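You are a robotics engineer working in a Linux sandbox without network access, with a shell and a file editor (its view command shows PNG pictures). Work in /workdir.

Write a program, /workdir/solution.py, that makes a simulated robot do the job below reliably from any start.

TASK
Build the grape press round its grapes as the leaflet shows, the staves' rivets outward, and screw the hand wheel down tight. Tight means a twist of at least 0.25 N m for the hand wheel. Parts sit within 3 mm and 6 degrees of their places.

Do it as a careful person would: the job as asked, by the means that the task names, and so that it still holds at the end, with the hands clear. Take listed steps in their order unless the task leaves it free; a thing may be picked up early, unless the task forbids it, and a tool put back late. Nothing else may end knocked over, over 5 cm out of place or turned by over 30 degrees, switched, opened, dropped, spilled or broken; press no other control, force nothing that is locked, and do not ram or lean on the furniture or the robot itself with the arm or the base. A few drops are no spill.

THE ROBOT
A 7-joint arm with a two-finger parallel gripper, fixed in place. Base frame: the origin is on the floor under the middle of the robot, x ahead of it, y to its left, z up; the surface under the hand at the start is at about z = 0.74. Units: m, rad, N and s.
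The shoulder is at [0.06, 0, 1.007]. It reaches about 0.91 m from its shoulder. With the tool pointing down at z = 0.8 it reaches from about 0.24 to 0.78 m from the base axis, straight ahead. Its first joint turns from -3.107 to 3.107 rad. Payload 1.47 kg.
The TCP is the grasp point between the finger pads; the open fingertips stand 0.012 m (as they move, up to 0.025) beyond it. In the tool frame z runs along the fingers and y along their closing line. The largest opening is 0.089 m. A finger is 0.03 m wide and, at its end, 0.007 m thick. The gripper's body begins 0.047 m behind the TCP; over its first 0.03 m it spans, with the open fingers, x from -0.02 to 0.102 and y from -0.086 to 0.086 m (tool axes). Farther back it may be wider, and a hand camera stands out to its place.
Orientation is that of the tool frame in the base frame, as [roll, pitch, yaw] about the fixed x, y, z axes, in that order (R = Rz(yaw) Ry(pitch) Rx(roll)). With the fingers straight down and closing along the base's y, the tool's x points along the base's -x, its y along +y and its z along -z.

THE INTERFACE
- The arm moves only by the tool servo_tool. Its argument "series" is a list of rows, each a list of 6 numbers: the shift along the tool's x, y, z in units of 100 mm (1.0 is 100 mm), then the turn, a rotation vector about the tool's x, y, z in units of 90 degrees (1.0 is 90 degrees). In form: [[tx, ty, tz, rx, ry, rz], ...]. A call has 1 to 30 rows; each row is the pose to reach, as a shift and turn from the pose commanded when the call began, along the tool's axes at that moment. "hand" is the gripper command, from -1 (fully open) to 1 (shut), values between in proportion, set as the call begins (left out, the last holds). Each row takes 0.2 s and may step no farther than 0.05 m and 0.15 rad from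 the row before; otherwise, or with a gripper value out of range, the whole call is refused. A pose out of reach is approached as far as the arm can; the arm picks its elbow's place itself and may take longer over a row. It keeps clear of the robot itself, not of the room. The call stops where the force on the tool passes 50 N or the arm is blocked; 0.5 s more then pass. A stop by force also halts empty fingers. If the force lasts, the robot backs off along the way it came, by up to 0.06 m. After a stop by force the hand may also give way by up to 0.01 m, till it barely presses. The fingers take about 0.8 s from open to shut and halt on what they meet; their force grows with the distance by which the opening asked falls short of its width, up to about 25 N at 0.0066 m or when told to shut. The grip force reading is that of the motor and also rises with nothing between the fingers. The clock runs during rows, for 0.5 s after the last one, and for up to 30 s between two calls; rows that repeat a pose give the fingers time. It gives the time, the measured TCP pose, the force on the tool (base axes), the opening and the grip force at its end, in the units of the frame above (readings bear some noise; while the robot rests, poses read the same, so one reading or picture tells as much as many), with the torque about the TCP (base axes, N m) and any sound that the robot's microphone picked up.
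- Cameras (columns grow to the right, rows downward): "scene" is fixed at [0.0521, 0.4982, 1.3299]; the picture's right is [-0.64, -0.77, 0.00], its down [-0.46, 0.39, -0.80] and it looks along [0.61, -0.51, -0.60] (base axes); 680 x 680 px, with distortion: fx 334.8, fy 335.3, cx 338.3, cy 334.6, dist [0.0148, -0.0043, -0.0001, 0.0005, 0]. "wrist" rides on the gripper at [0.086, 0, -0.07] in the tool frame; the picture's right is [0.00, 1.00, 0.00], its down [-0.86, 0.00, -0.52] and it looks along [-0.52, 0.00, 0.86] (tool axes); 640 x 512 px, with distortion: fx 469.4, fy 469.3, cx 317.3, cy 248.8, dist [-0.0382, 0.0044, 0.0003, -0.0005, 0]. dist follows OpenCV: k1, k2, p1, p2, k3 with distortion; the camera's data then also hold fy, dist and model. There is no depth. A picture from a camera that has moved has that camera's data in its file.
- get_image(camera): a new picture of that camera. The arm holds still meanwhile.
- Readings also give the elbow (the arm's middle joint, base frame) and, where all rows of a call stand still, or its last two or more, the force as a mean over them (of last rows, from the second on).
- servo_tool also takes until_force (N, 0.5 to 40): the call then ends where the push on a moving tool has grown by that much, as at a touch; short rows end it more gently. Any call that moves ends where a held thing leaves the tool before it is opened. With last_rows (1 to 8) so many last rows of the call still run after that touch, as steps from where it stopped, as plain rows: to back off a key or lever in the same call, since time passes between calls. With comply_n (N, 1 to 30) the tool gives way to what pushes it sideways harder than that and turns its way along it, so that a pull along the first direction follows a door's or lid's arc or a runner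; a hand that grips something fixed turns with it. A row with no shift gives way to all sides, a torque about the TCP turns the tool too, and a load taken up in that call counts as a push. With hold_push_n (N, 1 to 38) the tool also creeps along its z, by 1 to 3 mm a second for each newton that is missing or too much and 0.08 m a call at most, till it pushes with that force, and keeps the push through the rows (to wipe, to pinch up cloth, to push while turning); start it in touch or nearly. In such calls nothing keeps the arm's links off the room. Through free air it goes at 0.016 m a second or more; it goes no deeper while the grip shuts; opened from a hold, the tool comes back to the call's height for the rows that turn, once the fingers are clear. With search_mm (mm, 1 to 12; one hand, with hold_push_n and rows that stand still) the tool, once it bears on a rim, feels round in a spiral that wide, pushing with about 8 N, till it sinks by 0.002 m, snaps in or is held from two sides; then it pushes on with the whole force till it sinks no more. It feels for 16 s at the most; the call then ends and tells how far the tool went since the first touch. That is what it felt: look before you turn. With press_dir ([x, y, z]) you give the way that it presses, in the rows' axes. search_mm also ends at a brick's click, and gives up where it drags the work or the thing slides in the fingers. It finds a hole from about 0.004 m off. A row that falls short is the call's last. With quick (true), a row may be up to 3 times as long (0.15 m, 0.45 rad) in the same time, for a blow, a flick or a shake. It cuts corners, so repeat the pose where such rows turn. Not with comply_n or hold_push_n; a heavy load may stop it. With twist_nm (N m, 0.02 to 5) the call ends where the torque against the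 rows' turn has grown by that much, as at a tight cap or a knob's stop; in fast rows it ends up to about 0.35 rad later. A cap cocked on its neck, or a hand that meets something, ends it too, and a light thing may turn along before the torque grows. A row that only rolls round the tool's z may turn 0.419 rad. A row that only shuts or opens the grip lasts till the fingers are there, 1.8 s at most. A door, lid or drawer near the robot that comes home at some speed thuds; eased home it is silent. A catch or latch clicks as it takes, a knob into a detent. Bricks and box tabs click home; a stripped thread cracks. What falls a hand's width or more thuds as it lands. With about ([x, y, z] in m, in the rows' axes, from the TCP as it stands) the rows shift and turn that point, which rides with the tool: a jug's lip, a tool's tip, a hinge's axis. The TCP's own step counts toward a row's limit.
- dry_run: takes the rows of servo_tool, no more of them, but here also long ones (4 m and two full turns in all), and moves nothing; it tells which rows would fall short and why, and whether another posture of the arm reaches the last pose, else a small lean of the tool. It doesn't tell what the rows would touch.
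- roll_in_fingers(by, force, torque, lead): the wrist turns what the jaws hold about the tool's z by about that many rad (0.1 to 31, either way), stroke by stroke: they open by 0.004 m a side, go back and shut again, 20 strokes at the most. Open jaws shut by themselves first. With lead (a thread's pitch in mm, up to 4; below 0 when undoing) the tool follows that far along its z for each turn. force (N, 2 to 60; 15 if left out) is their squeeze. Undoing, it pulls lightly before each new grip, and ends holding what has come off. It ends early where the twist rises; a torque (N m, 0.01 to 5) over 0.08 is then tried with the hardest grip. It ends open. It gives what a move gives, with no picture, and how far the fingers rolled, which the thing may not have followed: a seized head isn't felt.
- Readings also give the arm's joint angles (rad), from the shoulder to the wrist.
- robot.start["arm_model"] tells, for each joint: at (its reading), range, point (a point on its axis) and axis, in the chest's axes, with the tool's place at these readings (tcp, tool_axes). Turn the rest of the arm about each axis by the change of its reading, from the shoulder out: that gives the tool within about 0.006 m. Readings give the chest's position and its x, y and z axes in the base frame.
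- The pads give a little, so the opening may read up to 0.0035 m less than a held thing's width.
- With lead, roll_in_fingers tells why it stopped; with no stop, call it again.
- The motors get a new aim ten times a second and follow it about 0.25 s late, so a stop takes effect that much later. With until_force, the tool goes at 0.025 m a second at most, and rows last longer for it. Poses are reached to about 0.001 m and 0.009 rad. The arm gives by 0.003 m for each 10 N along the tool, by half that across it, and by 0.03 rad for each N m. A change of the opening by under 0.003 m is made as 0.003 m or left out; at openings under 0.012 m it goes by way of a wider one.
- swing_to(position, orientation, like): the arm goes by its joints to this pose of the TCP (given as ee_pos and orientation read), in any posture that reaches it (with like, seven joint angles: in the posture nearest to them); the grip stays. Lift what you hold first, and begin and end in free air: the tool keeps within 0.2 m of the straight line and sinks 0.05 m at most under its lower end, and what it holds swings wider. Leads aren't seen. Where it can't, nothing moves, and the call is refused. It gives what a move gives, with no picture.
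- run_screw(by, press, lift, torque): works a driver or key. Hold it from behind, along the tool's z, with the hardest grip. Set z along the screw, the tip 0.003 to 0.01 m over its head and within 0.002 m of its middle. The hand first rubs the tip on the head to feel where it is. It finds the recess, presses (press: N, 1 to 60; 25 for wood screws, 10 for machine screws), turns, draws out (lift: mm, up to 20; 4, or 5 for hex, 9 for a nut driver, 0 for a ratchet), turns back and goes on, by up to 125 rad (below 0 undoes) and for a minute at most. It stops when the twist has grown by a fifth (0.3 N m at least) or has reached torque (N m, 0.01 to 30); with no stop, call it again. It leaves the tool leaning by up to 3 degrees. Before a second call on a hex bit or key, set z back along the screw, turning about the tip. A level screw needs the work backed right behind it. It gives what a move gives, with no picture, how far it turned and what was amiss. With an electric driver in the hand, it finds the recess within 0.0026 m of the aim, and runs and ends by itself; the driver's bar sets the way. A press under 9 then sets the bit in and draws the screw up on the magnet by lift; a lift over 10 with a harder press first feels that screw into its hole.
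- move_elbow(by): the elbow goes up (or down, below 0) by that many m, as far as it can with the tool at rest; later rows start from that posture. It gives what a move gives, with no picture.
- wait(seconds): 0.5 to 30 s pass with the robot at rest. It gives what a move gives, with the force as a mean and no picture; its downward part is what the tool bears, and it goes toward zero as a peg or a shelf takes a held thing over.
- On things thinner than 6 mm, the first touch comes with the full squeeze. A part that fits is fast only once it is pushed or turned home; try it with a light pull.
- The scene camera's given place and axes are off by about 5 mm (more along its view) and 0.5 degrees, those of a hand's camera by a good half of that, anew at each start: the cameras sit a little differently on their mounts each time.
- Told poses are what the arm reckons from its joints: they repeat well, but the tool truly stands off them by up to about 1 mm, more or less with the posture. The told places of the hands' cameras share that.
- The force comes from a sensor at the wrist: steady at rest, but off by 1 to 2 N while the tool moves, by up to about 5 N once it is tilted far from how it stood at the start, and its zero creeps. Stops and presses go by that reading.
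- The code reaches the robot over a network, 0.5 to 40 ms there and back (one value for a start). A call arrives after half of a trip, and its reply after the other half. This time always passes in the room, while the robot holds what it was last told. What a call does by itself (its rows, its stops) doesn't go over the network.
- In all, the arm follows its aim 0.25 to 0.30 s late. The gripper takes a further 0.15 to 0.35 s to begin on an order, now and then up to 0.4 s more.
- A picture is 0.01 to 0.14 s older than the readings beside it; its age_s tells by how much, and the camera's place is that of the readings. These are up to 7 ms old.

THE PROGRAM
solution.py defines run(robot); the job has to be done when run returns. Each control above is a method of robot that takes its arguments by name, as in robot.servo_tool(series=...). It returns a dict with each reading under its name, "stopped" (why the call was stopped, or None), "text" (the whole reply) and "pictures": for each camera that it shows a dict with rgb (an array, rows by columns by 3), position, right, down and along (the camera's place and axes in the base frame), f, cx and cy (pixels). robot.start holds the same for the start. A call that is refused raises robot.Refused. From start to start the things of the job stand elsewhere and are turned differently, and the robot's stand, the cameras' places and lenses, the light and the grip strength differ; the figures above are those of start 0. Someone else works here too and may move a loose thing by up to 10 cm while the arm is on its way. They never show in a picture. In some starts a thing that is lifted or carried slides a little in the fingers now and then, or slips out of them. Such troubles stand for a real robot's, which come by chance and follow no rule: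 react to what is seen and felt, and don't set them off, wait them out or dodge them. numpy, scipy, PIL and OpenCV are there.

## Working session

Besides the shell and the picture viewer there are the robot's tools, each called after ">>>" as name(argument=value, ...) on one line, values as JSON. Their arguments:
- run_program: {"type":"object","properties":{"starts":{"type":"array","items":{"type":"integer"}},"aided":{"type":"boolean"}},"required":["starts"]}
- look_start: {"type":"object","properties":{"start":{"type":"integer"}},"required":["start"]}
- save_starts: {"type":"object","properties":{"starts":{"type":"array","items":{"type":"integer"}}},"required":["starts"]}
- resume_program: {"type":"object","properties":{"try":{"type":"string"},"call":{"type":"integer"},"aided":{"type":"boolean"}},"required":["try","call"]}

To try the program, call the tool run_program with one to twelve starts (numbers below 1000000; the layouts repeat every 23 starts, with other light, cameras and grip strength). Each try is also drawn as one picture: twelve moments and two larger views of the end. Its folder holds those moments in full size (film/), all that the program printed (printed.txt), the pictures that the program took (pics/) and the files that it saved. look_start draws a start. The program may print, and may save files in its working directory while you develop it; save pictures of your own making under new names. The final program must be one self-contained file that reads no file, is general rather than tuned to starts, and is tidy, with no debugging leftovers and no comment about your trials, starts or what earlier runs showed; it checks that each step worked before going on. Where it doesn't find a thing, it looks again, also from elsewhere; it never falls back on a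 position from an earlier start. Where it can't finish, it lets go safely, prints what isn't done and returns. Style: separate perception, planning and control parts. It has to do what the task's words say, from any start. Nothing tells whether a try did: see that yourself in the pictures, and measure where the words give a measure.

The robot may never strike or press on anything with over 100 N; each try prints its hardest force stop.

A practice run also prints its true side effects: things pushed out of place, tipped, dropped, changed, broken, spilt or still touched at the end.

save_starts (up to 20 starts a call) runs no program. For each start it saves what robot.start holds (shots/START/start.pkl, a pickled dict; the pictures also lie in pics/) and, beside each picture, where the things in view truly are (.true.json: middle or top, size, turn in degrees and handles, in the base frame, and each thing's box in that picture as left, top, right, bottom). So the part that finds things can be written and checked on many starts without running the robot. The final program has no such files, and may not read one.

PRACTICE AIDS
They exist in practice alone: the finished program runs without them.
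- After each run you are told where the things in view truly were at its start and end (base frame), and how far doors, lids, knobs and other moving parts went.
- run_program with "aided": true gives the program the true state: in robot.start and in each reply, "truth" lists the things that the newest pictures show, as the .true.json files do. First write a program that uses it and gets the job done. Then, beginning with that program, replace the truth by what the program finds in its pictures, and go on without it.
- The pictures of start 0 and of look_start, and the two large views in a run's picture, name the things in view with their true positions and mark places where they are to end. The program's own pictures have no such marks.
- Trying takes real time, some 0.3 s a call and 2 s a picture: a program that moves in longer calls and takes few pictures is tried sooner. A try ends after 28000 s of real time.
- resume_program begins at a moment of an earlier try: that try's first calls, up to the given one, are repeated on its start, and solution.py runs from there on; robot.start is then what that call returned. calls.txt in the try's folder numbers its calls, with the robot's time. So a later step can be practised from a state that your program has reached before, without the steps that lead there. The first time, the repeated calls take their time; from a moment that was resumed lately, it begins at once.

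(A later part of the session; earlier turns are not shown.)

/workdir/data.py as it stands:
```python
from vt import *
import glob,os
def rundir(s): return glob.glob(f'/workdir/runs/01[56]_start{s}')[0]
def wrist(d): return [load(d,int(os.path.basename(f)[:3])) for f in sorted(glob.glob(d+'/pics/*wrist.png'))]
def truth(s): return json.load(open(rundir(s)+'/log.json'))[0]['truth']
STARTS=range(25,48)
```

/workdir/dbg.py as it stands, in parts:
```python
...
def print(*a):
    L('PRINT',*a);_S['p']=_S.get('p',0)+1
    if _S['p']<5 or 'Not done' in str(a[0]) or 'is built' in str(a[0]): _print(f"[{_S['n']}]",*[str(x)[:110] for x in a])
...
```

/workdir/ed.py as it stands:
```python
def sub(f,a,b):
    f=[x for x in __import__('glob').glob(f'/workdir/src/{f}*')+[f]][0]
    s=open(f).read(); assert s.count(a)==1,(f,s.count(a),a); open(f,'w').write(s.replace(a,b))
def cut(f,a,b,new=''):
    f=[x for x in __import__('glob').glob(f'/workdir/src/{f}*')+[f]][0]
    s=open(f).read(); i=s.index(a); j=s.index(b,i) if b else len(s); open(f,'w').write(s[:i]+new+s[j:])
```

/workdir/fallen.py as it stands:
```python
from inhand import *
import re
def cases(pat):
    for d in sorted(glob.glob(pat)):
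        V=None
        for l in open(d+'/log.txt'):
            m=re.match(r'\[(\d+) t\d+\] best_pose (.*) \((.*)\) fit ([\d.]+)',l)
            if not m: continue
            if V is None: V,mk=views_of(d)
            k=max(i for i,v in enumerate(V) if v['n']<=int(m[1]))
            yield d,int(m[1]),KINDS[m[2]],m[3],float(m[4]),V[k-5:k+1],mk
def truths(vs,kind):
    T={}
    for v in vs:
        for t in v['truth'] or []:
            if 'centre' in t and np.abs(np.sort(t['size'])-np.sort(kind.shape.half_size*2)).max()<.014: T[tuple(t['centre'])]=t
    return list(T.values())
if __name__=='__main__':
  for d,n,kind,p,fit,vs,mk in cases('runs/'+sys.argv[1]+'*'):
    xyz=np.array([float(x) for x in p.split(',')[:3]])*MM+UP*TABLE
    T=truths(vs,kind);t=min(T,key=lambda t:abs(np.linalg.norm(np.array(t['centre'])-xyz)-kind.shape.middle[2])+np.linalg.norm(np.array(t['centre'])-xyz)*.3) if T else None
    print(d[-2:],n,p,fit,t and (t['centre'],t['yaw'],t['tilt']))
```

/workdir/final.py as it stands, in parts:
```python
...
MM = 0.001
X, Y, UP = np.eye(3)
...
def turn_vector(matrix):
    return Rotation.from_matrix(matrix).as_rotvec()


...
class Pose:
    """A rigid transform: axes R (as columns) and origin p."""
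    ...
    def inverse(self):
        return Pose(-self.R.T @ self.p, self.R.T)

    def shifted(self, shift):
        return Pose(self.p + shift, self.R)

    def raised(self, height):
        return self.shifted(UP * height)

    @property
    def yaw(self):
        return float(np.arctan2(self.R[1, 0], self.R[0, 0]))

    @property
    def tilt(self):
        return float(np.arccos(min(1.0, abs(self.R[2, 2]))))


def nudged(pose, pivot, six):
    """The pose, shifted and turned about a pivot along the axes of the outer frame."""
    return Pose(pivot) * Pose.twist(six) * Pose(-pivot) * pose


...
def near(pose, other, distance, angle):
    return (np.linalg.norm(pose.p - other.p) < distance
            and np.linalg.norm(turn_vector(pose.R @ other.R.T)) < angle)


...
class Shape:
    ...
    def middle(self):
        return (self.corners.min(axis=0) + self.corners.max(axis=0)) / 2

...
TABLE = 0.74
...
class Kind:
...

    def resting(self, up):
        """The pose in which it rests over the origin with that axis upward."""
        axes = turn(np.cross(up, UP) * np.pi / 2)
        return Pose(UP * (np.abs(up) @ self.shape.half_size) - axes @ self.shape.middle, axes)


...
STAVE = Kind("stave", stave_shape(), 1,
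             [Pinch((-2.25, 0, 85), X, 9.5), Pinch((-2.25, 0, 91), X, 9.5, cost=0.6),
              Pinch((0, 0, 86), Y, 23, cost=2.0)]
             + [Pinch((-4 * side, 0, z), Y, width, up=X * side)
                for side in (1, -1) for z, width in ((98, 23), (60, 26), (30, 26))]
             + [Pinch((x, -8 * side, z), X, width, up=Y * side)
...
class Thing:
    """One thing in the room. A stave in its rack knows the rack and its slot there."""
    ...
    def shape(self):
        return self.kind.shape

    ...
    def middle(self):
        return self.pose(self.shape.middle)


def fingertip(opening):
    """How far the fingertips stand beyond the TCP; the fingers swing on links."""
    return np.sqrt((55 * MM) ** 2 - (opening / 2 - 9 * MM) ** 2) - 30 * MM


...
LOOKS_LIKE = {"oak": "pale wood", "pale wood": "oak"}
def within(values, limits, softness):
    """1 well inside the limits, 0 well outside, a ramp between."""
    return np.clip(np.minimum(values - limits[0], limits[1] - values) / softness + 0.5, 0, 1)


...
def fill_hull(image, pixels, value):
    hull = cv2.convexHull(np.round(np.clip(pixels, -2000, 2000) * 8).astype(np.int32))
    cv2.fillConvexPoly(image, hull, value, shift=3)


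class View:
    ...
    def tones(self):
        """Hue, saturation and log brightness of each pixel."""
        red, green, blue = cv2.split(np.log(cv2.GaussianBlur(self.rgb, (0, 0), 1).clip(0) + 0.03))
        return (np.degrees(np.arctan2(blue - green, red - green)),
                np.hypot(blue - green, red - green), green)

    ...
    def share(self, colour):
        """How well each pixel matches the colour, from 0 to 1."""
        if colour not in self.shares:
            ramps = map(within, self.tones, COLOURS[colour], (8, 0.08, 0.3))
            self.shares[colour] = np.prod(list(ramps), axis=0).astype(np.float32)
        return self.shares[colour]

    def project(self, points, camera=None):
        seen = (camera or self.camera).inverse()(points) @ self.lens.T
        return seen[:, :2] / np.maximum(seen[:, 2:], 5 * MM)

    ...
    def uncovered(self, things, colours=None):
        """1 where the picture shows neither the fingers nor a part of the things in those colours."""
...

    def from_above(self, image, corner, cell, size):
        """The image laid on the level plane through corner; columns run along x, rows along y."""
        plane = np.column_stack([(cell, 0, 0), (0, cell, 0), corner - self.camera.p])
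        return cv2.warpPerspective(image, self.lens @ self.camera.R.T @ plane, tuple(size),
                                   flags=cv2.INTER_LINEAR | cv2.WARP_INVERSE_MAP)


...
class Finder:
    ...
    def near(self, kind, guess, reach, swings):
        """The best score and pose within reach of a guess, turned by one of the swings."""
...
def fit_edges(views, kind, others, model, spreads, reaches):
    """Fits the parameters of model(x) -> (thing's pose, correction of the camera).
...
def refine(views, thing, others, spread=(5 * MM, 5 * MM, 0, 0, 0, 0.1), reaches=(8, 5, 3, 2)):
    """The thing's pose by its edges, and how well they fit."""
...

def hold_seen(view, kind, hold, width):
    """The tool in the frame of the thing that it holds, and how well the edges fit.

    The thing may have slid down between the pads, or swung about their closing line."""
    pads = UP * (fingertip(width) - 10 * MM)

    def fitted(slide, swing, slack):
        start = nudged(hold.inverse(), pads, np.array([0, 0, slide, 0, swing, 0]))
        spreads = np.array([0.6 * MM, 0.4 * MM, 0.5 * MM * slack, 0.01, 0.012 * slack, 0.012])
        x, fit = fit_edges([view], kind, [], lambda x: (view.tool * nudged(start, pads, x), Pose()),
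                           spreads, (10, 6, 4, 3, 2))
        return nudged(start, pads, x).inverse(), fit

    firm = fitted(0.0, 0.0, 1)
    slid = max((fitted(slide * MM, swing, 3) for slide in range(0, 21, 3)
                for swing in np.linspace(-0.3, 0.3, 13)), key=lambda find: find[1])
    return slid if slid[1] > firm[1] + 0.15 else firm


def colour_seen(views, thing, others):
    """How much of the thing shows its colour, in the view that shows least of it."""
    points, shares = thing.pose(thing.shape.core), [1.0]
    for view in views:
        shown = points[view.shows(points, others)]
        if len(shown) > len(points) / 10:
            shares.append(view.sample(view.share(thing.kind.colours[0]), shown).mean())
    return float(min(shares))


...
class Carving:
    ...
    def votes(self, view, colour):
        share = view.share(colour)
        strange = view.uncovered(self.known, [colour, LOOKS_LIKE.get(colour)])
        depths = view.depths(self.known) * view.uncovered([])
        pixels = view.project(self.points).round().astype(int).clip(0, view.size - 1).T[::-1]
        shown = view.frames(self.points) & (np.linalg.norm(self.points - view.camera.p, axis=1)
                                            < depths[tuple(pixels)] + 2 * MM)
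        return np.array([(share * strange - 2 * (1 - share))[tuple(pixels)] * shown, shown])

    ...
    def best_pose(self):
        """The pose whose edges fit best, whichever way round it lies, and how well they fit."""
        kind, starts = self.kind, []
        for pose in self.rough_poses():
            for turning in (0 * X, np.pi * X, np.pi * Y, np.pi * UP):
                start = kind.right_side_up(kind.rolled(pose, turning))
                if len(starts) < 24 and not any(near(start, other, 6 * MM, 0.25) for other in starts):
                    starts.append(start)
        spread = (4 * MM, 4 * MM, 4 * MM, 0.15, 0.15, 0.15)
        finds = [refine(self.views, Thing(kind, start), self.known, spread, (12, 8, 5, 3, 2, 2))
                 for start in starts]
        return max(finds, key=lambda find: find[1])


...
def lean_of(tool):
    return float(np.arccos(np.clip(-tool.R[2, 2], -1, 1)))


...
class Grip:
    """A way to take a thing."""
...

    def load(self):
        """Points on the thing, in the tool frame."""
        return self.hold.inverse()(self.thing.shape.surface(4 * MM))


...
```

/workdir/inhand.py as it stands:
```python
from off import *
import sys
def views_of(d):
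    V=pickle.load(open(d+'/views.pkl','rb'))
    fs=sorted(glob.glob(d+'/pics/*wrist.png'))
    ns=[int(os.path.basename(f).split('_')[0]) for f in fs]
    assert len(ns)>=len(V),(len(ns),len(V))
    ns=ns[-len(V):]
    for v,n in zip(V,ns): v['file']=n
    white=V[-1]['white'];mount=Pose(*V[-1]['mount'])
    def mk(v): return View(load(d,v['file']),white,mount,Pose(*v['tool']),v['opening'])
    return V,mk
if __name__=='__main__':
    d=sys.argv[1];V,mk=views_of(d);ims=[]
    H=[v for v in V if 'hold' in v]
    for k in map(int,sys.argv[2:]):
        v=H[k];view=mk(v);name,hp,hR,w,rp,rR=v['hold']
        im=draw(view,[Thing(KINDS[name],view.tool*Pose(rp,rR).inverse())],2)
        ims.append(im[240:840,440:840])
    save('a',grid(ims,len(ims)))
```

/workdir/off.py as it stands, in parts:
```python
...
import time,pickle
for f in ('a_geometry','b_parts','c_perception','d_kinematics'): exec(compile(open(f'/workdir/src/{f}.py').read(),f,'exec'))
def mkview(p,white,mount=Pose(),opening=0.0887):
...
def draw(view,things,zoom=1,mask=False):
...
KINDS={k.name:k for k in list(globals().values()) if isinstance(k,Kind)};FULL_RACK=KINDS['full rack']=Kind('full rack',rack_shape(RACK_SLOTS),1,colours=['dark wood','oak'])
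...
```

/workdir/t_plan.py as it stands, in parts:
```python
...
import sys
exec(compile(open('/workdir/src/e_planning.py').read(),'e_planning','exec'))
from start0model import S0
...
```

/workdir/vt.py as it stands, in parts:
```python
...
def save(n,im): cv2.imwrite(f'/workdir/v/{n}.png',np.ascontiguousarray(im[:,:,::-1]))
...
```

View /workdir/start0/pics/000_scene.png

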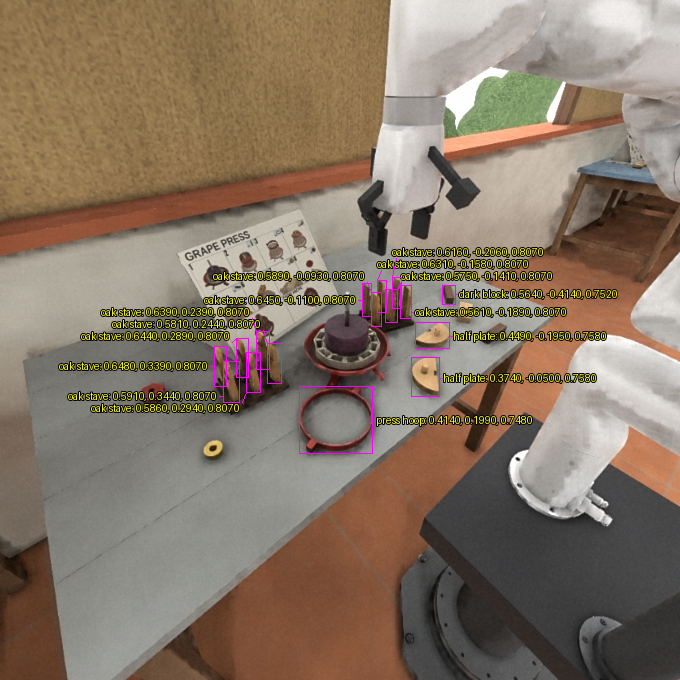

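```bash
cd /workdir
python3 - <<'E'
from ed import *
sub('c_perception','''    def from_above(self, image''','''    def unexplained(self, colour, things):
        """How well each pixel matches the colour, where none of the things has that colour."""
        return self.share(colour) * self.uncovered(things, [colour, LOOKS_LIKE.get(colour)])

    def from_above(self, image''')
sub('c_perception','''        share = view.share(colour)
        strange = view.uncovered(self.known, [colour, LOOKS_LIKE.get(colour)])
        depths =''','''        votes = view.unexplained(colour, self.known) - 2 * (1 - view.share(colour))
        depths =''')
sub('c_perception','''np.array([(share * strange - 2 * (1 - share))[tuple(pixels)] * shown, shown])''','''np.array([votes[tuple(pixels)] * shown, shown])''')
cut('c_perception','def hold_seen','def colour_seen','''class Silhouette:
    """Weighs poses of a thing near a spot: by the area (m2) of its outline that shows a colour
    which no known thing explains, less the area that shows another colour."""

    def __init__(self, views, known, kind, spot):
        self.views, self.shape, self.votes = views, kind.shape, []
        for view in views:
            colour, distance = kind.colours[0], np.linalg.norm(spot - view.camera.p)
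            votes = view.unexplained(colour, known) - 1 + view.share(colour)
            votes *= view.uncovered([]) * (view.depths(known) > distance)
            self.votes.append(votes * (distance / view.lens[0, 0]) ** 2 / len(views))

    def score(self, pose):
        total = 0.0
        for view, votes in zip(self.views, self.votes):
            mask = np.zeros(votes.shape, np.uint8)
            for solid in self.shape.solids:
                fill_hull(mask, view.project(pose(solid.corners)), 1)
            total += cv2.mean(votes, mask)[0] * cv2.countNonZero(mask)
        return total


def hold_seen(view, kind, hold, width, others):
    """The tool in the frame of the thing that it holds, and how well the edges fit.

    The thing may have slid down between the pads, or swung about their closing line."""
    pads, down = UP * (fingertip(width) - 10 * MM), -UP @ view.tool.R
    outline = Silhouette([view], others, kind, view.tool(pads))

    def slid(slide, swing):
        return nudged(hold.inverse(), pads, np.r_[down * slide, 0, swing, 0])

    def fitted(start, slack):
        spreads = np.array([0.6 * MM, 0.4 * MM, 0.5 * MM * slack, 0.01, 0.012 * slack, 0.012])
        x, fit = fit_edges([view], kind, [], lambda x: (view.tool * nudged(start, pads, x), Pose()),
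                           spreads, (10, 6, 4, 3, 2))
        return nudged(start, pads, x), fit

    grid = product(np.arange(-6, 22, 2) * MM, np.linspace(-0.6, 0.6, 41))
    rough = max(grid, key=lambda x: outline.score(view.tool * slid(*x)) - abs(x[1]) * (5 * MM) ** 2)
    firm, loose = fitted(hold.inverse(), 1), fitted(slid(*rough), 3)
    gain = outline.score(view.tool * loose[0]) - outline.score(view.tool * firm[0])
    DBG.update(gain=gain * 1e6, rough=rough, firm=firm, loose=loose, area=outline.score(view.tool * firm[0]) * 1e6)
    pose, fit = loose if gain > (3 * MM) ** 2 else firm
    return pose.inverse(), fit


''')
E
cat > t7.py <<'E'
from inhand import *
DBG={}
import builtins;builtins.DBG=DBG
def holds(pats):
  for d in sorted(sum((glob.glob(f'runs/{a}*') for a in pats),[])):
    V,mk=views_of(d);first=None
    for v in V:
        if 'hold' not in v: first=None;continue
        name,hp,hR,w,rp,rR=v['hold'];first=first or Pose(hp,hR);k=KINDS[name];tool=Pose(*v['tool'])
        ma=(tool*first.inverse())(k.shape.middle)
        c=[t for t in v['truth'] or [] if 'centre' in t and abs(max(t['size'])-max(k.shape.half_size*2))<.012]
        t=min(c,key=lambda t:np.linalg.norm(np.array(t['centre'])-ma)) if c else None
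        if t and np.linalg.norm(np.array(t['centre'])-ma)>40*MM: t=None
        things=[Thing(KINDS[n],Pose(p,R)) for n,p,R,_ in v['things']]
        yield d,v,mk,k,first,w,tool,t,things
if __name__=='__main__':
  out=[]
  for d,v,mk,k,first,w,tool,t,things in holds(sys.argv[2:]):
    same=[x for x in things if x.kind is k]
    ma=(tool*first.inverse())(k.shape.middle)
    held=[x for x in same if np.linalg.norm(x.middle-ma)<.03]
    h,fit=hold_seen(mk(v),k,first,w,[x for x in things if x not in held])
    def err(p):
        p=tool*p
        return np.r_[(p(k.shape.middle)-t['centre'])*1e3,np.degrees(p.tilt)-min(t['tilt'],180-t['tilt'])] if t else np.full(4,np.nan)
    dev=DBG['loose'][0]*first
    out.append(dict(id=f"{d[-2:]}:{v['n']}",kind=k.name,lean=lean_of(tool),gain=DBG['gain'],area=DBG['area'],rough=DBG['rough'],ff=DBG['firm'][1],lf=DBG['loose'][1],ef=err(DBG['firm'][0]),el=err(DBG['loose'][0]),e0=err(first.inverse()),phi=np.degrees(np.arctan2(*(first.inverse().R@-UP)[[0,2]]))))
  pickle.dump(out,open(f'/tmp/h{sys.argv[1]}.pkl','wb'))
E
export OMP_NUM_THREADS=1; time (timeout 550 python3 t7.py a 018 019 020_start55 020_start62 & timeout 550 python3 t7.py b 020_start61 020_start6[3-7]; wait)
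```

```text
real	1m9.563s
user	2m5.608s
sys	0m0.432s
```

```bash
cd /workdir && cat > t7s.py <<'E'
import pickle,numpy as np,sys
O=pickle.load(open('/tmp/ha.pkl','rb'))+pickle.load(open('/tmp/hb.pkl','rb'))
n=lambda e:np.linalg.norm(e[:3])
for k in sorted({o['kind'] for o in O}):
  for lean in (0,1):
    S=[o for o in O if o['kind']==k and (o['lean']>.2)==lean]
    if not S: continue
    Q=[o for o in S if n(o['e0'])<2.5];pc=lambda f,Q=Q:np.round(np.percentile([f(o) for o in Q],[50,90,100]),1).tolist() if Q else None
    print(k,lean,len(S),len(Q),'area',pc(lambda o:o['area']),'gain',pc(lambda o:o['gain']),'firm',pc(lambda o:n(o['ef'])),'loose',pc(lambda o:n(o['el'])),'allgain',pc(lambda o:o['gain'],S))
th=float(sys.argv[1]) if len(sys.argv)>1 else 9
for o in O:
    e=o['el'] if o['gain']>th else o['ef']
    if n(e)>3.2 or (np.isnan(e[0]) and o['gain']>th): print(o['id'],o['kind'][:5],f"phi{o['phi']:.0f} g{o['gain']:.0f}/{o['area']:.0f} rough {o['rough'][0]*1e3:.0f},{np.degrees(o['rough'][1]):.0f} fit {o['ff']:.2f} {o['lf']:.2f} e0",o['e0'].round().astype(int).tolist() if not np.isnan(e[0]) else '', *([o['ef'].round().astype(int).tolist(),o['el'].round().astype(int).tolist()] if not np.isnan(e[0]) else []))
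E
python3 t7s.py | cut -c1-190 | head -70
```

```text
cross block 0 7 0 area None gain None firm None loose None allgain [-0.0, 0.5, 0.8]
cross block 1 1 0 area None gain None firm None loose None allgain [-14.1, -14.1, -14.1]
dark block 0 16 8 area [1726.2, 2103.5, 2241.0] gain [0.2, 4.5, 6.6] firm [1.0, 2.0, 2.4] loose [1.8, 2.8, 4.2] allgain [-0.9, 9.5, 12.5]
half plate 0 28 28 area [1206.3, 2214.5, 2483.2] gain [1.3, 8.8, 86.1] firm [0.8, 1.4, 2.3] loose [0.9, 1.5, 2.2] allgain [1.3, 8.8, 86.1]
half plate 1 1 1 area [1147.9, 1147.9, 1147.9] gain [3.7, 3.7, 3.7] firm [1.0, 1.0, 1.0] loose [0.9, 0.9, 0.9] allgain [3.7, 3.7, 3.7]
hand wheel 0 9 0 area None gain None firm None loose None allgain [-2.8, 1.6, 2.5]
hand wheel 1 2 0 area None gain None firm None loose None allgain [-3.3, 1.0, 2.1]
hoop 0 11 7 area [230.1, 312.6, 312.7] gain [7.1, 54.1, 87.4] firm [1.3, 1.6, 1.7] loose [1.1, 1.9, 2.1] allgain [5.2, 31.9, 87.4]
stave 0 261 236 area [440.2, 549.6, 1280.7] gain [4.4, 38.7, 73.9] firm [1.1, 1.7, 2.6] loose [2.1, 15.9, 22.0] allgain [5.0, 39.6, 77.2]
stave 1 180 123 area [219.9, 661.7, 774.7] gain [2.5, 30.3, 75.4] firm [1.1, 2.0, 2.5] loose [2.9, 11.2, 28.0] allgain [6.2, 47.4, 222.2]
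washer 0 7 0 area None gain None firm None loose None allgain [42.0, 50.9, 60.2]
washer 1 1 0 area None gain None firm None loose None allgain [77.4, 77.4, 77.4]
49:50 stave phi0 g22/487 rough 12,-3 fit 0.67 0.51 e0 [0, -1, 0, 0] [-1, -1, 0, 0] [-3, -1, -11, 3]
49:85 stave phi-0 g59/409 rough 18,-5 fit 0.71 0.49 e0 [0, 0, 0, 0] [0, -1, 0, 1] [-3, -3, -21, 6]
49:120 stave phi-0 g24/508 rough 6,-2 fit 0.64 0.62 e0 [0, 0, 0, 0] [0, 0, 0, 0] [-1, 0, -6, 2]
49:209 stave phi0 g42/305 rough 16,-5 fit 0.45 0.44 e0 [0, 0, 0, 0] [0, -1, 1, 1] [-1, -4, -14, 5]
49:227 stave phi-0 g24/370 rough 8,-3 fit 0.44 0.43 e0 [-2, -2, 0, 0] [-1, -2, 0, 0] [-1, 0, -8, 3]
49:362 washe phi-0 g44/442 rough -6,21 fit 0.39 0.31 e0 
50:138 stave phi0 g18/292 rough 14,-5 fit 0.69 0.39 e0 [0, 1, 0, 0] [-1, 0, 0, 1] [0, -2, -14, 5]
50:191 stave phi0 g45/294 rough 18,-5 fit 0.68 0.39 e0 [0, 0, 0, 0] [-1, -1, 0, 1] [-2, -3, -17, 5]
50:380 washe phi-0 g36/528 rough -6,21 fit 0.54 0.26 e0 
51:68 stave phi-0 g20/492 rough 6,-2 fit 0.56 0.49 e0 [-1, 0, 0, 0] [-1, 0, 0, 0] [-2, 0, -5, 2]
51:85 stave phi-0 g43/267 rough 10,-3 fit 0.51 0.40 e0 [0, 0, 0, 0] [-1, 0, 0, 0] [-2, -1, -9, 3]
51:102 stave phi0 g46/462 rough 12,-3 fit 0.65 0.46 e0 [0, -1, -1, 0] [-1, -1, -1, 1] [-3, -1, -12, 4]
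51:156 stave phi0 g19/491 rough 10,-3 fit 0.68 0.40 e0 [1, -1, 0, 0] [0, -1, 0, 1] [-2, -1, -9, 3]
51:191 stave phi0 g40/339 rough 12,-3 fit 0.58 0.39 e0 [0, 0, -1, 0] [0, 0, -1, 1] [-2, 1, -12, 3]
51:375 washe phi0 g41/437 rough -6,22 fit 0.48 0.16 e0 
52:52 stave phi-0 g24/459 rough 12,-3 fit 0.67 0.42 e0 [0, 1, 0, 0] [-1, 1, 0, 1] [-2, 1, -11, 3]
52:68 stave phi0 g46/183 rough 18,-5 fit 0.59 0.31 e0 [-1, 0, -1, 0] [-1, 1, -1, 0] [-3, -1, -18, 4]
52:84 stave phi-0 g29/456 rough 8,-2 fit 0.72 0.55 e0 [-1, 0, 0, 0] [-1, 0, 0, 0] [-2, 1, -7, 2]
52:100 stave phi0 g21/355 rough 10,-3 fit 0.58 0.38 e0 [-1, 0, 0, 0] [-1, 0, 0, 1] [-2, -1, -11, 3]
52:116 stave phi0 g48/134 rough 20,-5 fit 0.54 0.42 e0 [-1, 1, 0, 0] [-1, 1, 0, 1] [-1, -2, -19, 4]
52:132 stave phi0 g13/518 rough 2,0 fit 0.57 0.72 e0 [-2, 2, 0, 0] [-1, 2, 0, 1] [-1, 2, -2, 0]
52:149 stave phi-0 g30/450 rough 12,-3 fit 0.65 0.44 e0 [0, 0, 0, 0] [-1, 1, 0, 1] [-3, 0, -11, 4]
52:166 stave phi-0 g74/258 rough 20,-5 fit 0.61 0.46 e0 [-1, 0, 0, 0] [-1, 1, 0, 0] [-3, 1, -22, 4]
52:197 stave phi-0 g19/326 rough 14,-3 fit 0.70 0.40 e0 [-1, 0, 0, 0] [-1, 0, 0, 0] [-3, 2, -13, 3]
52:361 washe phi-0 g42/403 rough -6,21 fit 0.41 0.28 e0 
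53:47 stave phi-0 g18/489 rough 10,-3 fit 0.70 0.48 e0 [1, 0, 0, 0] [0, 0, 0, 1] [-1, 0, -9, 3]
53:63 stave phi-0 g55/434 rough 14,-3 fit 0.67 0.44 e0 [0, 0, 0, 0] [0, 0, 0, 1] [-3, -1, -14, 4]
53:157 stave phi-0 g23/124 rough 12,-3 fit 0.65 0.46 e0 [0, 1, 0, 0] [0, 0, 0, 0] [-2, -1, -11, 3]
53:204 stave phi0 g10/394 rough 6,-3 fit 0.52 0.50 e0 [0, 1, 0, 0] [0, 0, 0, 0] [0, -1, -6, 3]
53:328 washe phi0 g27/480 rough -6,21 fit 0.44 0.22 e0 
54:165 stave phi-0 g22/355 rough 8,-3 fit 0.48 0.39 e0 [1, 0, 0, 0] [1, -1, 0, 0] [-1, -1, -8, 3]
56:52 stave phi-0 g50/203 rough 18,-5 fit 0.67 0.41 e0 [1, 0, 0, 0] [0, -1, 0, 1] [-3, -1, -17, 5]
56:67 stave phi0 g43/261 rough 20,-5 fit 0.46 0.30 e0 [1, 1, 0, 0] [1, 0, 0, 1] [-2, -3, -19, 5]
56:83 stave phi-0 g36/447 rough 12,-3 fit 0.65 0.44 e0 [0, 0, 0, 0] [0, 0, 0, 0] [-2, 1, -12, 3]
56:114 stave phi-0 g57/403 rough 18,-5 fit 0.68 0.40 e0 [1, 0, -1, 0] [1, -1, -1, 1] [-2, -2, -18, 5]
56:161 stave phi0 g74/226 rough 20,-5 fit 0.54 0.47 e0 [1, -1, 0, 0] [1, -1, 0, 0] [0, -1, -22, 3]
56:177 stave phi-0 g22/224 rough 16,-5 fit 0.40 0.42 e0 [0, 1, 0, 0] [0, 0, 0, 1] [-1, -2, -15, 5]
56:192 stave phi-0 g11/333 rough 18,-5 fit 0.69 0.33 e0 [1, 0, -1, 0] [0, 0, -1, 1] [-2, 1, -19, 4]
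56:335 washe phi-0 g60/394 rough -6,24 fit 0.22 0.24 e0 
57:65 stave phi0 g11/525 rough 6,-2 fit 0.67 0.48 e0 [0, -1, 0, 0] [0, -1, 0, 1] [-1, -1, -6, 2]
57:99 stave phi-0 g35/327 rough 14,-3 fit 0.55 0.32 e0 [0, -1, 0, 0] [0, -1, 0, 0] [-3, -1, -13, 4]
57:287 dark  phi-7 g13/2335 rough 2,-3 fit 0.62 0.82 e0 
57:346 washe phi-14 g77/451 rough 6,-22 fit 0.34 0.23 e0 
58:52 stave phi-0 g36/423 rough 18,-5 fit 0.37 0.31 e0 [1, 0, 0, 0] [0, 0, 0, 1] [-3, 0, -18, 5]
58:83 stave phi-0 g27/387 rough 18,-5 fit 0.44 0.31 e0 [1, 1, 0, 0] [1, 0, 0, 1] [-2, -1, -18, 6]
58:114 stave phi-0 g10/265 rough 20,-7 fit 0.54 0.25 e0 [0, 1, 0, 0] [1, 0, 0, 1] [-2, -2, -19, 6]
58:216 stave phi0 g37/285 rough 14,-3 fit 0.60 0.30 e0 [0, 0, 0, 0] [0, 0, 0, 1] [-1, -2, -14, 3]
59:51 stave phi-0 g22/452 rough 12,-3 fit 0.63 0.42 e0 [0, 0, 0, 0] [-1, 0, 0, 0] [-3, 1, -11, 3]
59:84 stave phi0 g13/327 rough 12,-3 fit 0.73 0.53 e0 [0, 1, 0, 0] [-1, 1, 0, 0] [-3, 2, -11, 3]
59:117 stave phi-0 g50/425 rough 12,-3 fit 0.60 0.50 e0 [-1, -1, -1, 0] [-2, 0, -1, 1] [-4, -1, -12, 4]
59:149 stave phi-0 g33/251 rough 20,-5 fit 0.57 0.32 e0 [-2, -1, 0, 0] [-2, -1, 0, 0] [-3, -4, -19, 5]
59:183 stave phi-0 g10/173 rough 14,-3 fit 0.57 0.46 e0 [-1, -1, 0, 0] [-1, 0, 0, 0] [-2, -2, -14, 3]
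60:68 stave phi-0 g19/366 rough 6,-2 fit 0.55 0.44 e0 [2, 0, 0, 0] [1, 1, 0, 0] [1, 1, -5, 2]
60:100 stave phi-0 g39/462 rough 12,-3 fit 0.57 0.46 e0 [1, 1, 0, 0] [1, 1, 0, 0] [-1, 1, -10, 3]
60:116 stave phi-0 g67/321 rough 14,-3 fit 0.54 0.29 e0 [2, 1, 0, -1] [2, 1, 0, 0] [-1, 0, -14, 3]
60:181 stave phi-0 g14/304 rough 18,-5 fit 0.56 0.44 e0 [1, 1, 0, 0] [1, 1, 0, 0] [-1, -2, -18, 5]
60:296 dark  phi-7 g12/2153 rough 2,-3 fit 0.57 0.65 e0 
60:342 washe phi0 g45/475 rough 6,-34 fit 0.46 0.14 e0 Exception ignored on flushing sys.stdout:
BrokenPipeError: [Errno 32] Broken pipe
```

```bash
cd /workdir && cat > q.py <<'E'
from t7 import *
want=sys.argv[1:];ims=[]
for d,v,mk,k,first,w,tool,t,things in holds(sorted({'0*_start'+a.split(':')[0] for a in want})):
    if f"{d[-2:]}:{v['n']}" not in want: continue
    view=mk(v);pose=tool*first.inverse()
    things=[x for x in things if np.linalg.norm(x.middle-pose(k.shape.middle))>.03]
    S=Silhouette([view],things,k,tool.p);vt=S.votes[0]/np.abs(S.votes[0]).max()
    a=draw(view,[Thing(k,pose)],2)[240:900,480:800]
    b=cv2.resize(np.dstack([(vt*127+128).astype(np.uint8)]*3),None,fx=2,fy=2)[240:900,480:800]
    ims+=[a,b]
save('a',grid(ims,len(ims)))
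E
python3 q.py 49:85 56:161 52:166
```

```text
(no output)
```

View /workdir/v/a.png

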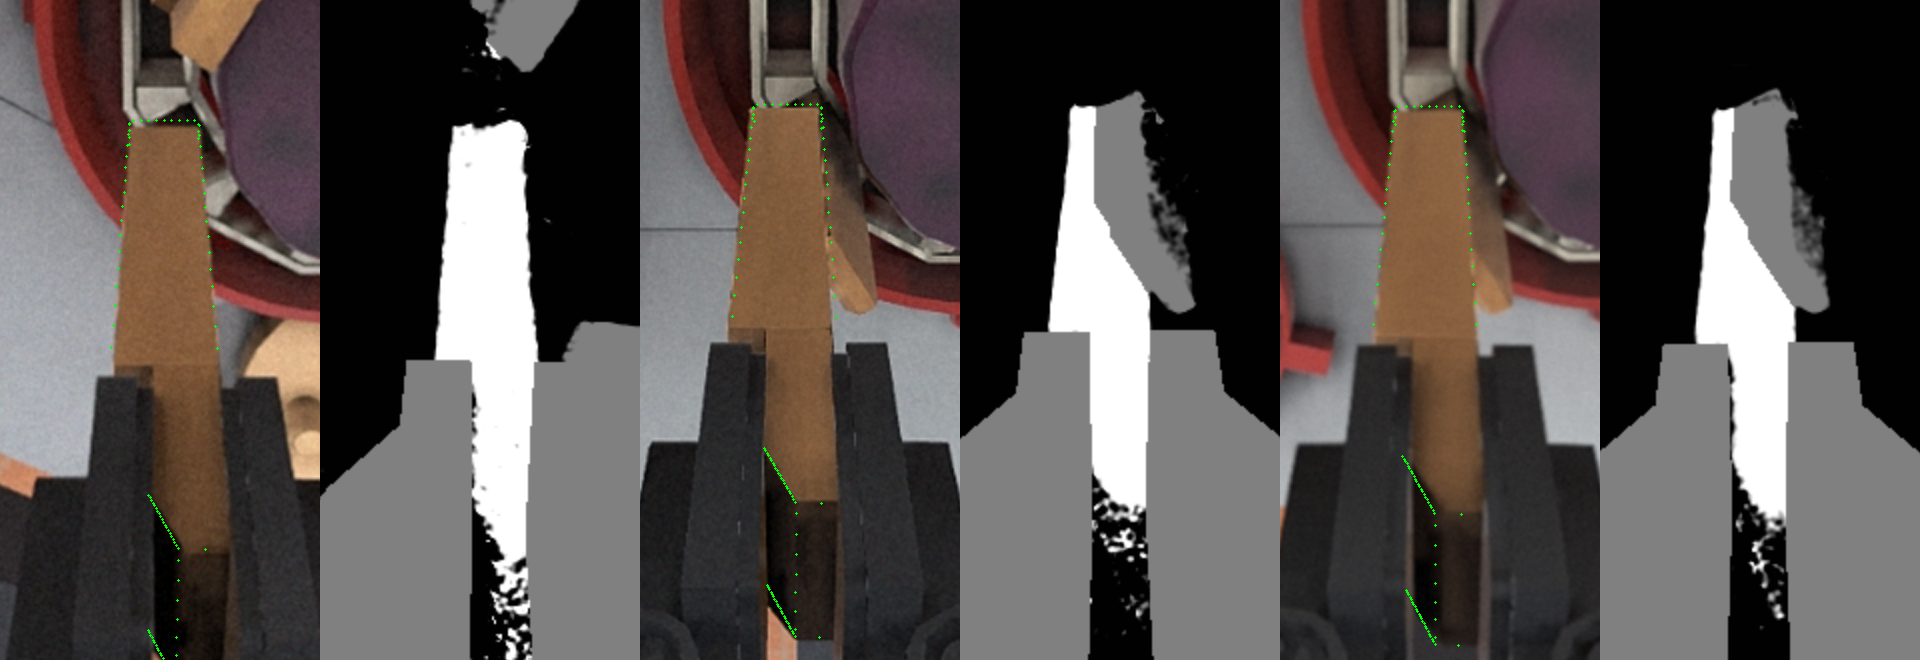

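```bash
cd /workdir && python3 - <<'E'
from ed import *
sub('c_perception','''            votes = view.unexplained(colour, known) - 1 + view.share(colour)
''','''            lit = within(view.tones[2], (-1.15, 9), 0.4)
            votes = view.unexplained(colour, known) - (1 - view.share(colour)) * lit
''')
cut('c_perception','    grid = product(np.arange(-6, 22','def colour_seen','''    def best_swing(slide):
        return max(np.linspace(-0.6, 0.6, 49),
                   key=lambda swing: outline.score(view.tool * slid(slide, swing)) - abs(swing) * (5 * MM) ** 2)

    finds = [fitted(hold.inverse(), 1)] + [fitted(slid(slide, swing), 3)
                                           for slide in np.arange(-6, 20, 2) * MM
                                           for swing in (0, best_swing(slide))]
    DBG.update(finds=[(pose, fit, outline.score(view.tool * pose) * 1e6) for pose, fit in finds])
    pose, fit = finds[0]
    return pose.inverse(), fit


''')
s=open('t7.py').read()
i=s.index("    dev=DBG['loose']");j=s.index("  pickle.dump")
s=s[:i]+'''    def dev(p):
        c=UP*(fingertip(w)-10*MM);q=p*first
        return np.r_[(q(c)-c)*1e3,np.degrees(turn_vector(q.R))]
    out.append(dict(id=f"{d[-2:]}:{v['n']}",kind=k.name,lean=lean_of(tool),finds=[(err(p),f,a,dev(p)) for p,f,a in DBG['finds']],e0=err(first.inverse()),phi=np.degrees(np.arctan2(*(first.inverse().R@-UP)[[0,2]]))))
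'''+s[j:]
open('t7.py','w').write(s)
E
export OMP_NUM_THREADS=1; time (timeout 570 python3 t7.py a 018 019 020_start55 020_start62 & timeout 570 python3 t7.py b 020_start61 020_start6[3-7]; wait)
cat > t7s.py <<'E'
import pickle,numpy as np,sys
O=pickle.load(open('/tmp/ha.pkl','rb'))+pickle.load(open('/tmp/hb.pkl','rb'))
n=lambda e:np.linalg.norm(e[:3])
def pick(o,w,m):
    F=o['finds'];A=max(max(f[2] for f in F),300)
    return F[int(np.argmax([f[1]+w*f[2]/A+(m if i==0 else 0) for i,f in enumerate(F)]))]
T=[o for o in O if not np.isnan(o['e0'][0])]
if len(sys.argv)<2:
  for w in (0,1,2,4,8):
    print(w,[(m,sum(n(pick(o,w,m)[0])>3.2 for o in T if o['lean']<.2),sum(n(pick(o,w,m)[0])>3.2 for o in T if o['lean']>.2),sum(n(pick(o,w,m)[0])>max(3.2,n(o['finds'][0][0])+1) for o in T)) for m in (0.05,.1,.15,.2,.3,.5,9)])
else:
  w,m=map(float,sys.argv[1:3]);r=lambda e:np.nan_to_num(e).round().astype(int).tolist()
  for o in O:
    f=pick(o,w,m);f0=o['finds'][0]
    if n(f[0])>3.2 or (np.isnan(f[0][0]) and f is not f0): print(o['id'],o['kind'][:5],f"phi{o['phi']:.0f} firm {f0[1]:.2f}/{f0[2]:.0f}",r(f0[0]),*([f"-> {f[1]:.2f}/{f[2]:.0f}",r(f[0]),r(f[3][[0,2,4]])] if f is not f0 else []))
E
python3 t7s.py
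```

```text
0 [(0.05, np.int64(5), np.int64(106), np.int64(89)), (0.1, np.int64(3), np.int64(92), np.int64(72)), (0.15, np.int64(7), np.int64(65), np.int64(45)), (0.2, np.int64(7), np.int64(46), np.int64(25)), (0.3, np.int64(8), np.int64(34), np.int64(4)), (0.5, np.int64(13), np.int64(33), np.int64(0)), (9, np.int64(13), np.int64(33), np.int64(0))]
1 [(0.05, np.int64(4), np.int64(106), np.int64(88)), (0.1, np.int64(2), np.int64(85), np.int64(65)), (0.15, np.int64(4), np.int64(65), np.int64(45)), (0.2, np.int64(5), np.int64(48), np.int64(26)), (0.3, np.int64(7), np.int64(31), np.int64(4)), (0.5, np.int64(13), np.int64(33), np.int64(0)), (9, np.int64(13), np.int64(33), np.int64(0))]
2 [(0.05, np.int64(5), np.int64(94), np.int64(79)), (0.1, np.int64(2), np.int64(80), np.int64(60)), (0.15, np.int64(2), np.int64(62), np.int64(41)), (0.2, np.int64(3), np.int64(48), np.int64(27)), (0.3, np.int64(6), np.int64(32), np.int64(7)), (0.5, np.int64(12), np.int64(30), np.int64(0)), (9, np.int64(13), np.int64(33), np.int64(0))]
4 [(0.05, np.int64(5), np.int64(86), np.int64(69)), (0.1, np.int64(5), np.int64(72), np.int64(53)), (0.15, np.int64(4), np.int64(59), np.int64(38)), (0.2, np.int64(4), np.int64(51), np.int64(29)), (0.3, np.int64(4), np.int64(37), np.int64(14)), (0.5, np.int64(10), np.int64(32), np.int64(5)), (9, np.int64(13), np.int64(33), np.int64(0))]
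8 [(0.05, np.int64(8), np.int64(76), np.int64(66)), (0.1, np.int64(8), np.int64(67), np.int64(55)), (0.15, np.int64(7), np.int64(58), np.int64(43)), (0.2, np.int64(6), np.int64(53), np.int64(37)), (0.3, np.int64(6), np.int64(43), np.int64(25)), (0.5, np.int64(4), np.int64(34), np.int64(8)), (9, np.int64(13), np.int64(33), np.int64(0))]
real	2m10.354s
user	3m53.844s
sys	0m0.313s
```

```bash
cd /workdir && python3 t7s.py 2 0.13 | cut -c1-120 | awk 'NR<=12 || NR%3==0'
```

```text
49:330 dark  phi0 firm 0.57/967 [0, 0, 0, 0] -> 0.71/972 [0, 0, 0, 0] [-1, 1, 0]
52:132 stave phi0 firm 0.57/543 [-1, 2, 0, 1] -> 0.76/552 [-2, 2, -3, 0] [0, 3, 0]
52:361 washe phi-0 firm 0.41/417 [0, 0, 0, 0] -> 0.54/421 [0, 0, 0, 0] [0, 1, -2]
56:335 washe phi-0 firm 0.22/405 [0, 0, 0, 0] -> 0.32/432 [0, 0, 0, 0] [0, -2, 10]
57:287 dark  phi-7 firm 0.62/2335 [0, 0, 0, 0] -> 0.81/2347 [0, 0, 0, 0] [0, 1, -2]
57:346 washe phi-14 firm 0.34/452 [0, 0, 0, 0] -> 0.23/528 [0, 0, 0, 0] [-2, 5, -23]
60:342 washe phi0 firm 0.46/495 [0, 0, 0, 0] -> 0.55/506 [0, 0, 0, 0] [-1, 2, -2]
55:113 stave phi-22 firm 0.47/251 [0, 0, 0, 1] -> 0.69/252 [0, 0, -6, 0] [-2, 5, 0]
55:196 stave phi-46 firm 0.04/127 [0, 1, 1, 0] -> 0.28/121 [0, 1, -11, 0] [-9, 9, 0]
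55:264 stave phi-46 firm 0.16/110 [2, 1, 0, 0] -> 0.32/110 [6, 3, -18, 5] [-13, 12, 5]
55:276 stave phi-46 firm 0.20/87 [1, 0, 1, 0] -> 0.28/114 [-12, -7, 14, 20] [2, -5, -21]
55:288 stave phi-46 firm 0.07/88 [3, 2, -1, -2] -> 0.28/122 [-10, -6, 12, 17] [2, -5, -19]
62:154 stave phi-22 firm 0.46/271 [-1, -1, 0, 0] -> 0.65/263 [-2, -1, -4, 1] [-1, 4, -1]
62:266 stave phi0 firm 0.52/507 [-2, -1, 3, 1] -> 0.76/534 [-3, -2, -1, 0] [0, 4, -1]
62:304 stave phi22 firm 0.29/812 [-10, -4, 0, -1] -> 0.52/887 [-7, -3, -2, 3] [1, 1, 4]
62:373 stave phi22 firm 0.20/691 [-6, 9, 6, -4] -> 0.42/793 [-6, 9, -7, -4] [5, 12, 0]
61:98 stave phi22 firm 0.27/637 [-4, 2, 3, -1] -> 0.51/698 [-4, 2, -2, 0] [2, 4, 1]
61:212 stave phi-46 firm 0.03/141 [1, 1, 2, -1] -> 0.37/125 [-7, -2, -12, 11] [-9, 16, -12]
61:402 stave phi-22 firm 0.45/150 [-1, 0, 3, -1] -> 0.60/161 [-2, 0, -3, 0] [-2, 7, -1]
61:656 stave phi52 firm 0.23/673 [10, -5, 2, -1] -> 0.33/837 [1, -1, -3, 12] [6, 5, -13]
61:763 stave phi-22 firm 0.47/227 [0, -1, 0, 1] -> 0.67/221 [0, -1, -4, 1] [-2, 4, 0]
63:115 stave phi-46 firm 0.33/81 [1, 2, 0, 0] -> 0.53/82 [-2, 0, -13, 5] [-8, 9, -5]
63:213 stave phi22 firm 0.55/844 [-3, 2, -1, -1]
64:201 stave phi52 firm 0.32/813 [0, 0, 3, 0]
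65:146 stave phi-46 firm 0.21/138 [3, -1, 0, 0] -> 0.47/155 [-2, 2, 2, 7] [1, -1, -7]
66:419 stave phi-22 firm 0.35/234 [-1, 0, 0, 1] -> 0.59/231 [-1, 1, -7, 0] [-2, 7, 0]
66:627 stave phi-38 firm 0.08/78 [-1, 0, 0, 0] -> 0.49/73 [2, 2, -10, 2] [-8, 7, 3]
66:722 stave phi-38 firm 0.03/105 [-2, 1, -1, -1] -> 0.33/109 [2, -1, -18, 4] [-15, 11, 5]
67:137 stave phi-22 firm 0.52/212 [1, 0, 2, 0] -> 0.76/212 [0, -1, -3, 0] [-2, 5, 0]
67:384 stave phi-46 firm 0.00/131 [0, -1, 0, -1] -> 0.18/139 [2, 3, -10, 5] [-7, 7, 6]
67:462 stave phi-46 firm 0.18/73 [0, 0, 0, 0] -> 0.36/74 [-6, -3, -10, 8] [-7, 7, -8]
67:518 stave phi22 firm 0.49/832 [-1, -1, 0, -1] -> 0.66/841 [-2, -2, -2, 0] [2, 2, 0]
```

```bash
cd /workdir && python3 - <<'E'
from ed import *
sub('c_perception','''        return total


def hold_seen''','''        return total

    def best(self, finds, favour=0.0):
        """Of some poses and their edges' fits, the best by both measures; the first is favoured."""
        scores = np.array([self.score(pose) for pose, _ in finds])
        area, ample = max(scores.max(), (10 * MM) ** 2), (22 * MM) ** 2
        merits = (np.array([fit for _, fit in finds]) + 2 * scores / area) * min(area / ample, 1)
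        merits[0] += favour
        return finds[merits.argmax()]


def hold_seen''')
cut('c_perception','def hold_seen','def colour_seen','''def hold_seen(view, grip, others):
    """The tool in the frame of the thing that it holds.

    The thing may have slid down between the pads or swung about their closing line, and a
    stave may face the other way."""
    kind, expected = grip.thing.kind, grip.hold.inverse()
    pads, down = UP * (fingertip(grip.width) - 10 * MM), -UP @ view.tool.R
    outline = Silhouette([view], others, kind, view.tool(pads))

    def slid(slide, swing):
        return nudged(expected, pads, np.r_[down * slide, 0, swing, 0])

    def best_swing(slide):
        return max(np.arange(-grip.play, grip.play, 0.025), key=lambda swing: outline.score(
            view.tool * slid(slide, swing)) - abs(swing) * (5 * MM) ** 2)

    def fitted(start, slack=1):
        spreads = np.array([0.6 * MM, 0.4 * MM, 0.5 * MM * slack, 0.01, 0.012 * slack, 0.012])
        x, fit = fit_edges([view], kind, [], lambda x: (view.tool * nudged(start, pads, x), Pose()),
                           spreads, (10, 6, 4, 3, 2))
        return view.tool * nudged(start, pads, x), fit

    finds = [fitted(expected)] + [fitted(slid(slide, swing), 3) for slide in np.arange(-6, 20, 2) * MM
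                                  for swing in (0, best_swing(slide))]
    if kind is STAVE:
        finds.append(fitted(nudged(expected, pads, np.r_[0, 0, 0, expected.R[:, 2] * np.pi])))
    return outline.best(finds, favour=0.15)[0].inverse() * view.tool


''')
sub('c_perception','''        return max(finds, key=lambda find: find[1])''','''        spot = max(finds, key=lambda find: find[1])[0](kind.shape.middle)
        pose, fit = Silhouette(self.views, self.known, kind, spot).best(finds)
        flat = kind.settled(pose)
        if near(flat, pose, 4 * MM, 0.06):
            pose, _ = refine(self.views, Thing(kind, flat), self.known, reaches=(3, 2, 2))
        return pose, fit''')
sub('b_parts','''    def resting(self, up):''','''    def settled(self, pose):
        """The nearest pose in which it rests flat on the table."""
        up = max((*pose.R.T, *-pose.R.T), key=lambda axis: axis[2])
        pose = nudged(pose, pose(self.shape.middle), np.r_[0, 0, 0, np.cross(up, UP)])
        return pose.raised(TABLE - pose(self.shape.corners)[:, 2].min())

    def resting(self, up):''')
sub('e_planning','''    def load(self):''','''    @property
    def play(self):
        """How far the thing may swing between the pads: widely, if it is taken off its middle."""
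        lever = self.tool.R @ (self.hold.inverse()(self.thing.shape.middle) - UP * 14 * MM)
        return 0.9 if abs(np.cross(lever, UP) @ self.tool.R[:, 1]) > 15 * MM else 0.15

    def load(self):''')
E
sed -i "s/'c_perception','d_kinematics')/'c_perception','d_kinematics','e_planning')/" off.py
cat > t7.py <<'E'
from inhand import *
def holds(pats):
  for d in sorted(sum((glob.glob(f'runs/{a}*') for a in pats),[])):
    V,mk=views_of(d);first=None
    for v in V:
        if 'hold' not in v: first=None;last=v;continue
        name,hp,hR,w,rp,rR=v['hold'];first=first or Pose(hp,hR);k=KINDS[name];tool=Pose(*v['tool'])
        ma=(tool*first.inverse())(k.shape.middle)
        c=[t for t in v['truth'] or [] if 'centre' in t and abs(max(t['size'])-max(k.shape.half_size*2))<.012]
        t=min(c,key=lambda t:np.linalg.norm(np.array(t['centre'])-ma)) if c else None
        if t and np.linalg.norm(np.array(t['centre'])-ma)>40*MM: t=None
        things=[Thing(KINDS[n],Pose(p,R)) for n,p,R,_ in v['things']]
        things=[x for x in things if x.kind is not k or np.linalg.norm(x.middle-ma)>.03]
        yield d,v,mk,Grip(Thing(k,Pose()),w,first,Pose(*last['tool'])),tool,t,things
if __name__=='__main__':
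  n=bad=0;r=lambda e:np.nan_to_num(e).round().astype(int).tolist()
  for d,v,mk,g,tool,t,things in holds(sys.argv[1:]):
    k=g.thing.kind;h=hold_seen(mk(v),g,things)
    def err(p):
        p=tool*p.inverse()
        return np.r_[(p(k.shape.middle)-t['centre'])*1e3,np.degrees(p.tilt)-min(t['tilt'],180-t['tilt'])] if t else np.full(4,np.nan)
    c=UP*.014;q=h.inverse()*g.hold;dev=np.r_[(q(c)-c)*1e3,np.degrees(turn_vector(q.R))]
    e=err(h);n+=1
    if np.linalg.norm(e[:3])>3.5 or (not t and np.abs(dev).max()>3) or abs(dev[5])>20:
        bad+=1;print(f"{d[-2:]}:{v['n']}",k.name[:5],f"phi{np.degrees(np.arctan2(*(g.hold.inverse().R@-UP)[[0,2]])):.0f} p{g.play}",r(err(g.hold)),'->',r(e),r(dev[[0,2,4,5]]))
  print(bad,'of',n)
E
export OMP_NUM_THREADS=1; (timeout 570 python3 t7.py 018 019 020_start55 020_start62 >/tmp/a.txt & timeout 570 python3 t7.py 020_start61 020_start6[3-7] > /tmp/b.txt; wait); cat /tmp/a.txt /tmp/b.txt | tr -d ',' | paste - -
```

```text
52:132 stave phi0 p0.15 [-2 2 0 0] -> [-2 2 -3 0] [0 3 0 0]	57:346 washe phi-14 p0.15 [0 0 0 0] -> [0 0 0 0] [-2 4 -9 0]
55:288 stave phi-46 p0.15 [3 2 -1 -2] -> [3 2 -1 -2] [0 0 0 0]	55:295 stave phi-46 p0.15 [5 -3 -1 -4] -> [5 -3 -1 -4] [0 0 0 0]
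62:117 stave phi22 p0.15 [-5 -3 0 0] -> [-3 -2 -1 1] [1 0 2 0]	62:300 stave phi22 p0.15 [-8 6 -1 -1] -> [-5 3 0 4] [0 -1 5 0]
62:304 stave phi22 p0.15 [-10 -4 -1 -1] -> [-7 -3 -2 3] [1 1 4 1]	62:373 stave phi22 p0.15 [-5 9 6 -5] -> [-6 9 -7 -4] [5 12 0 0]
8 of 280	61:98 stave phi22 p0.15 [-5 2 3 -1] -> [-4 2 -2 0] [2 4 1 0]
61:194 stave phi-46 p0.15 [0 0 4 0] -> [0 0 4 0] [0 0 0 0]	61:200 stave phi-46 p0.15 [1 1 3 0] -> [0 1 3 0] [0 0 0 0]
61:206 stave phi-46 p0.15 [0 1 3 0] -> [0 1 3 0] [0 0 0 0]	61:402 stave phi-22 p0.15 [-1 1 3 -1] -> [-1 0 3 -1] [0 0 0 0]
61:405 stave phi-22 p0.15 [-1 0 4 0] -> [-1 0 4 0] [0 0 0 0]	61:530 stave phi22 p0.15 [-4 -3 1 0] -> [-3 -2 0 -1] [1 0 1 0]
61:656 stave phi52 p0.9 [10 -5 2 -1] -> [1 -1 -3 12] [7 5 -13 0]	61:660 stave phi52 p0.9 [1 -10 2 -1] -> [0 -4 1 5] [2 2 -8 0]
61:782 stave phi21 p0.15 [-1 7 0 0] -> [-1 5 -3 3] [1 2 3 0]	63:213 stave phi22 p0.15 [-4 3 0 0] -> [-3 2 -1 -1] [1 0 1 0]
63:282 stave phi22 p0.15 [-4 2 0 0] -> [-3 2 -3 0] [1 2 1 0]	64:288 stave phi-22 p0.15 [0 0 5 -1] -> [0 -1 5 -1] [0 0 0 0]
65:98 stave phi-22 p0.15 [1 2 4 0] -> [2 1 4 1] [0 0 0 0]	65:146 stave phi-46 p0.15 [3 -1 0 0] -> [-2 2 2 7] [2 -1 -7 0]
66:213 stave phi22 p0.15 [-4 3 11 -1] -> [-2 1 3 2] [3 7 3 0]	66:385 stave phi22 p0.15 [-3 -5 -1 0] -> [-2 -3 -1 2] [1 0 2 0]
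66:436 stave phi22 p0.15 [-5 -2 -1 0] -> [-3 -2 -1 1] [1 0 1 0]	66:439 stave phi22 p0.15 [-3 -5 3 -1] -> [-2 -4 -2 -1] [2 4 0 0]
66:678 stave phi22 p0.15 [-5 -2 -1 0] -> [-3 -2 -1 1] [1 0 1 0]	67:118 stave phi0 p0.15 [0 1 4 0] -> [1 1 4 0] [0 0 0 0]
67:515 stave phi22 p0.15 [-1 -3 0 0] -> [-1 -3 -3 0] [1 2 0 0]	22 of 244
```

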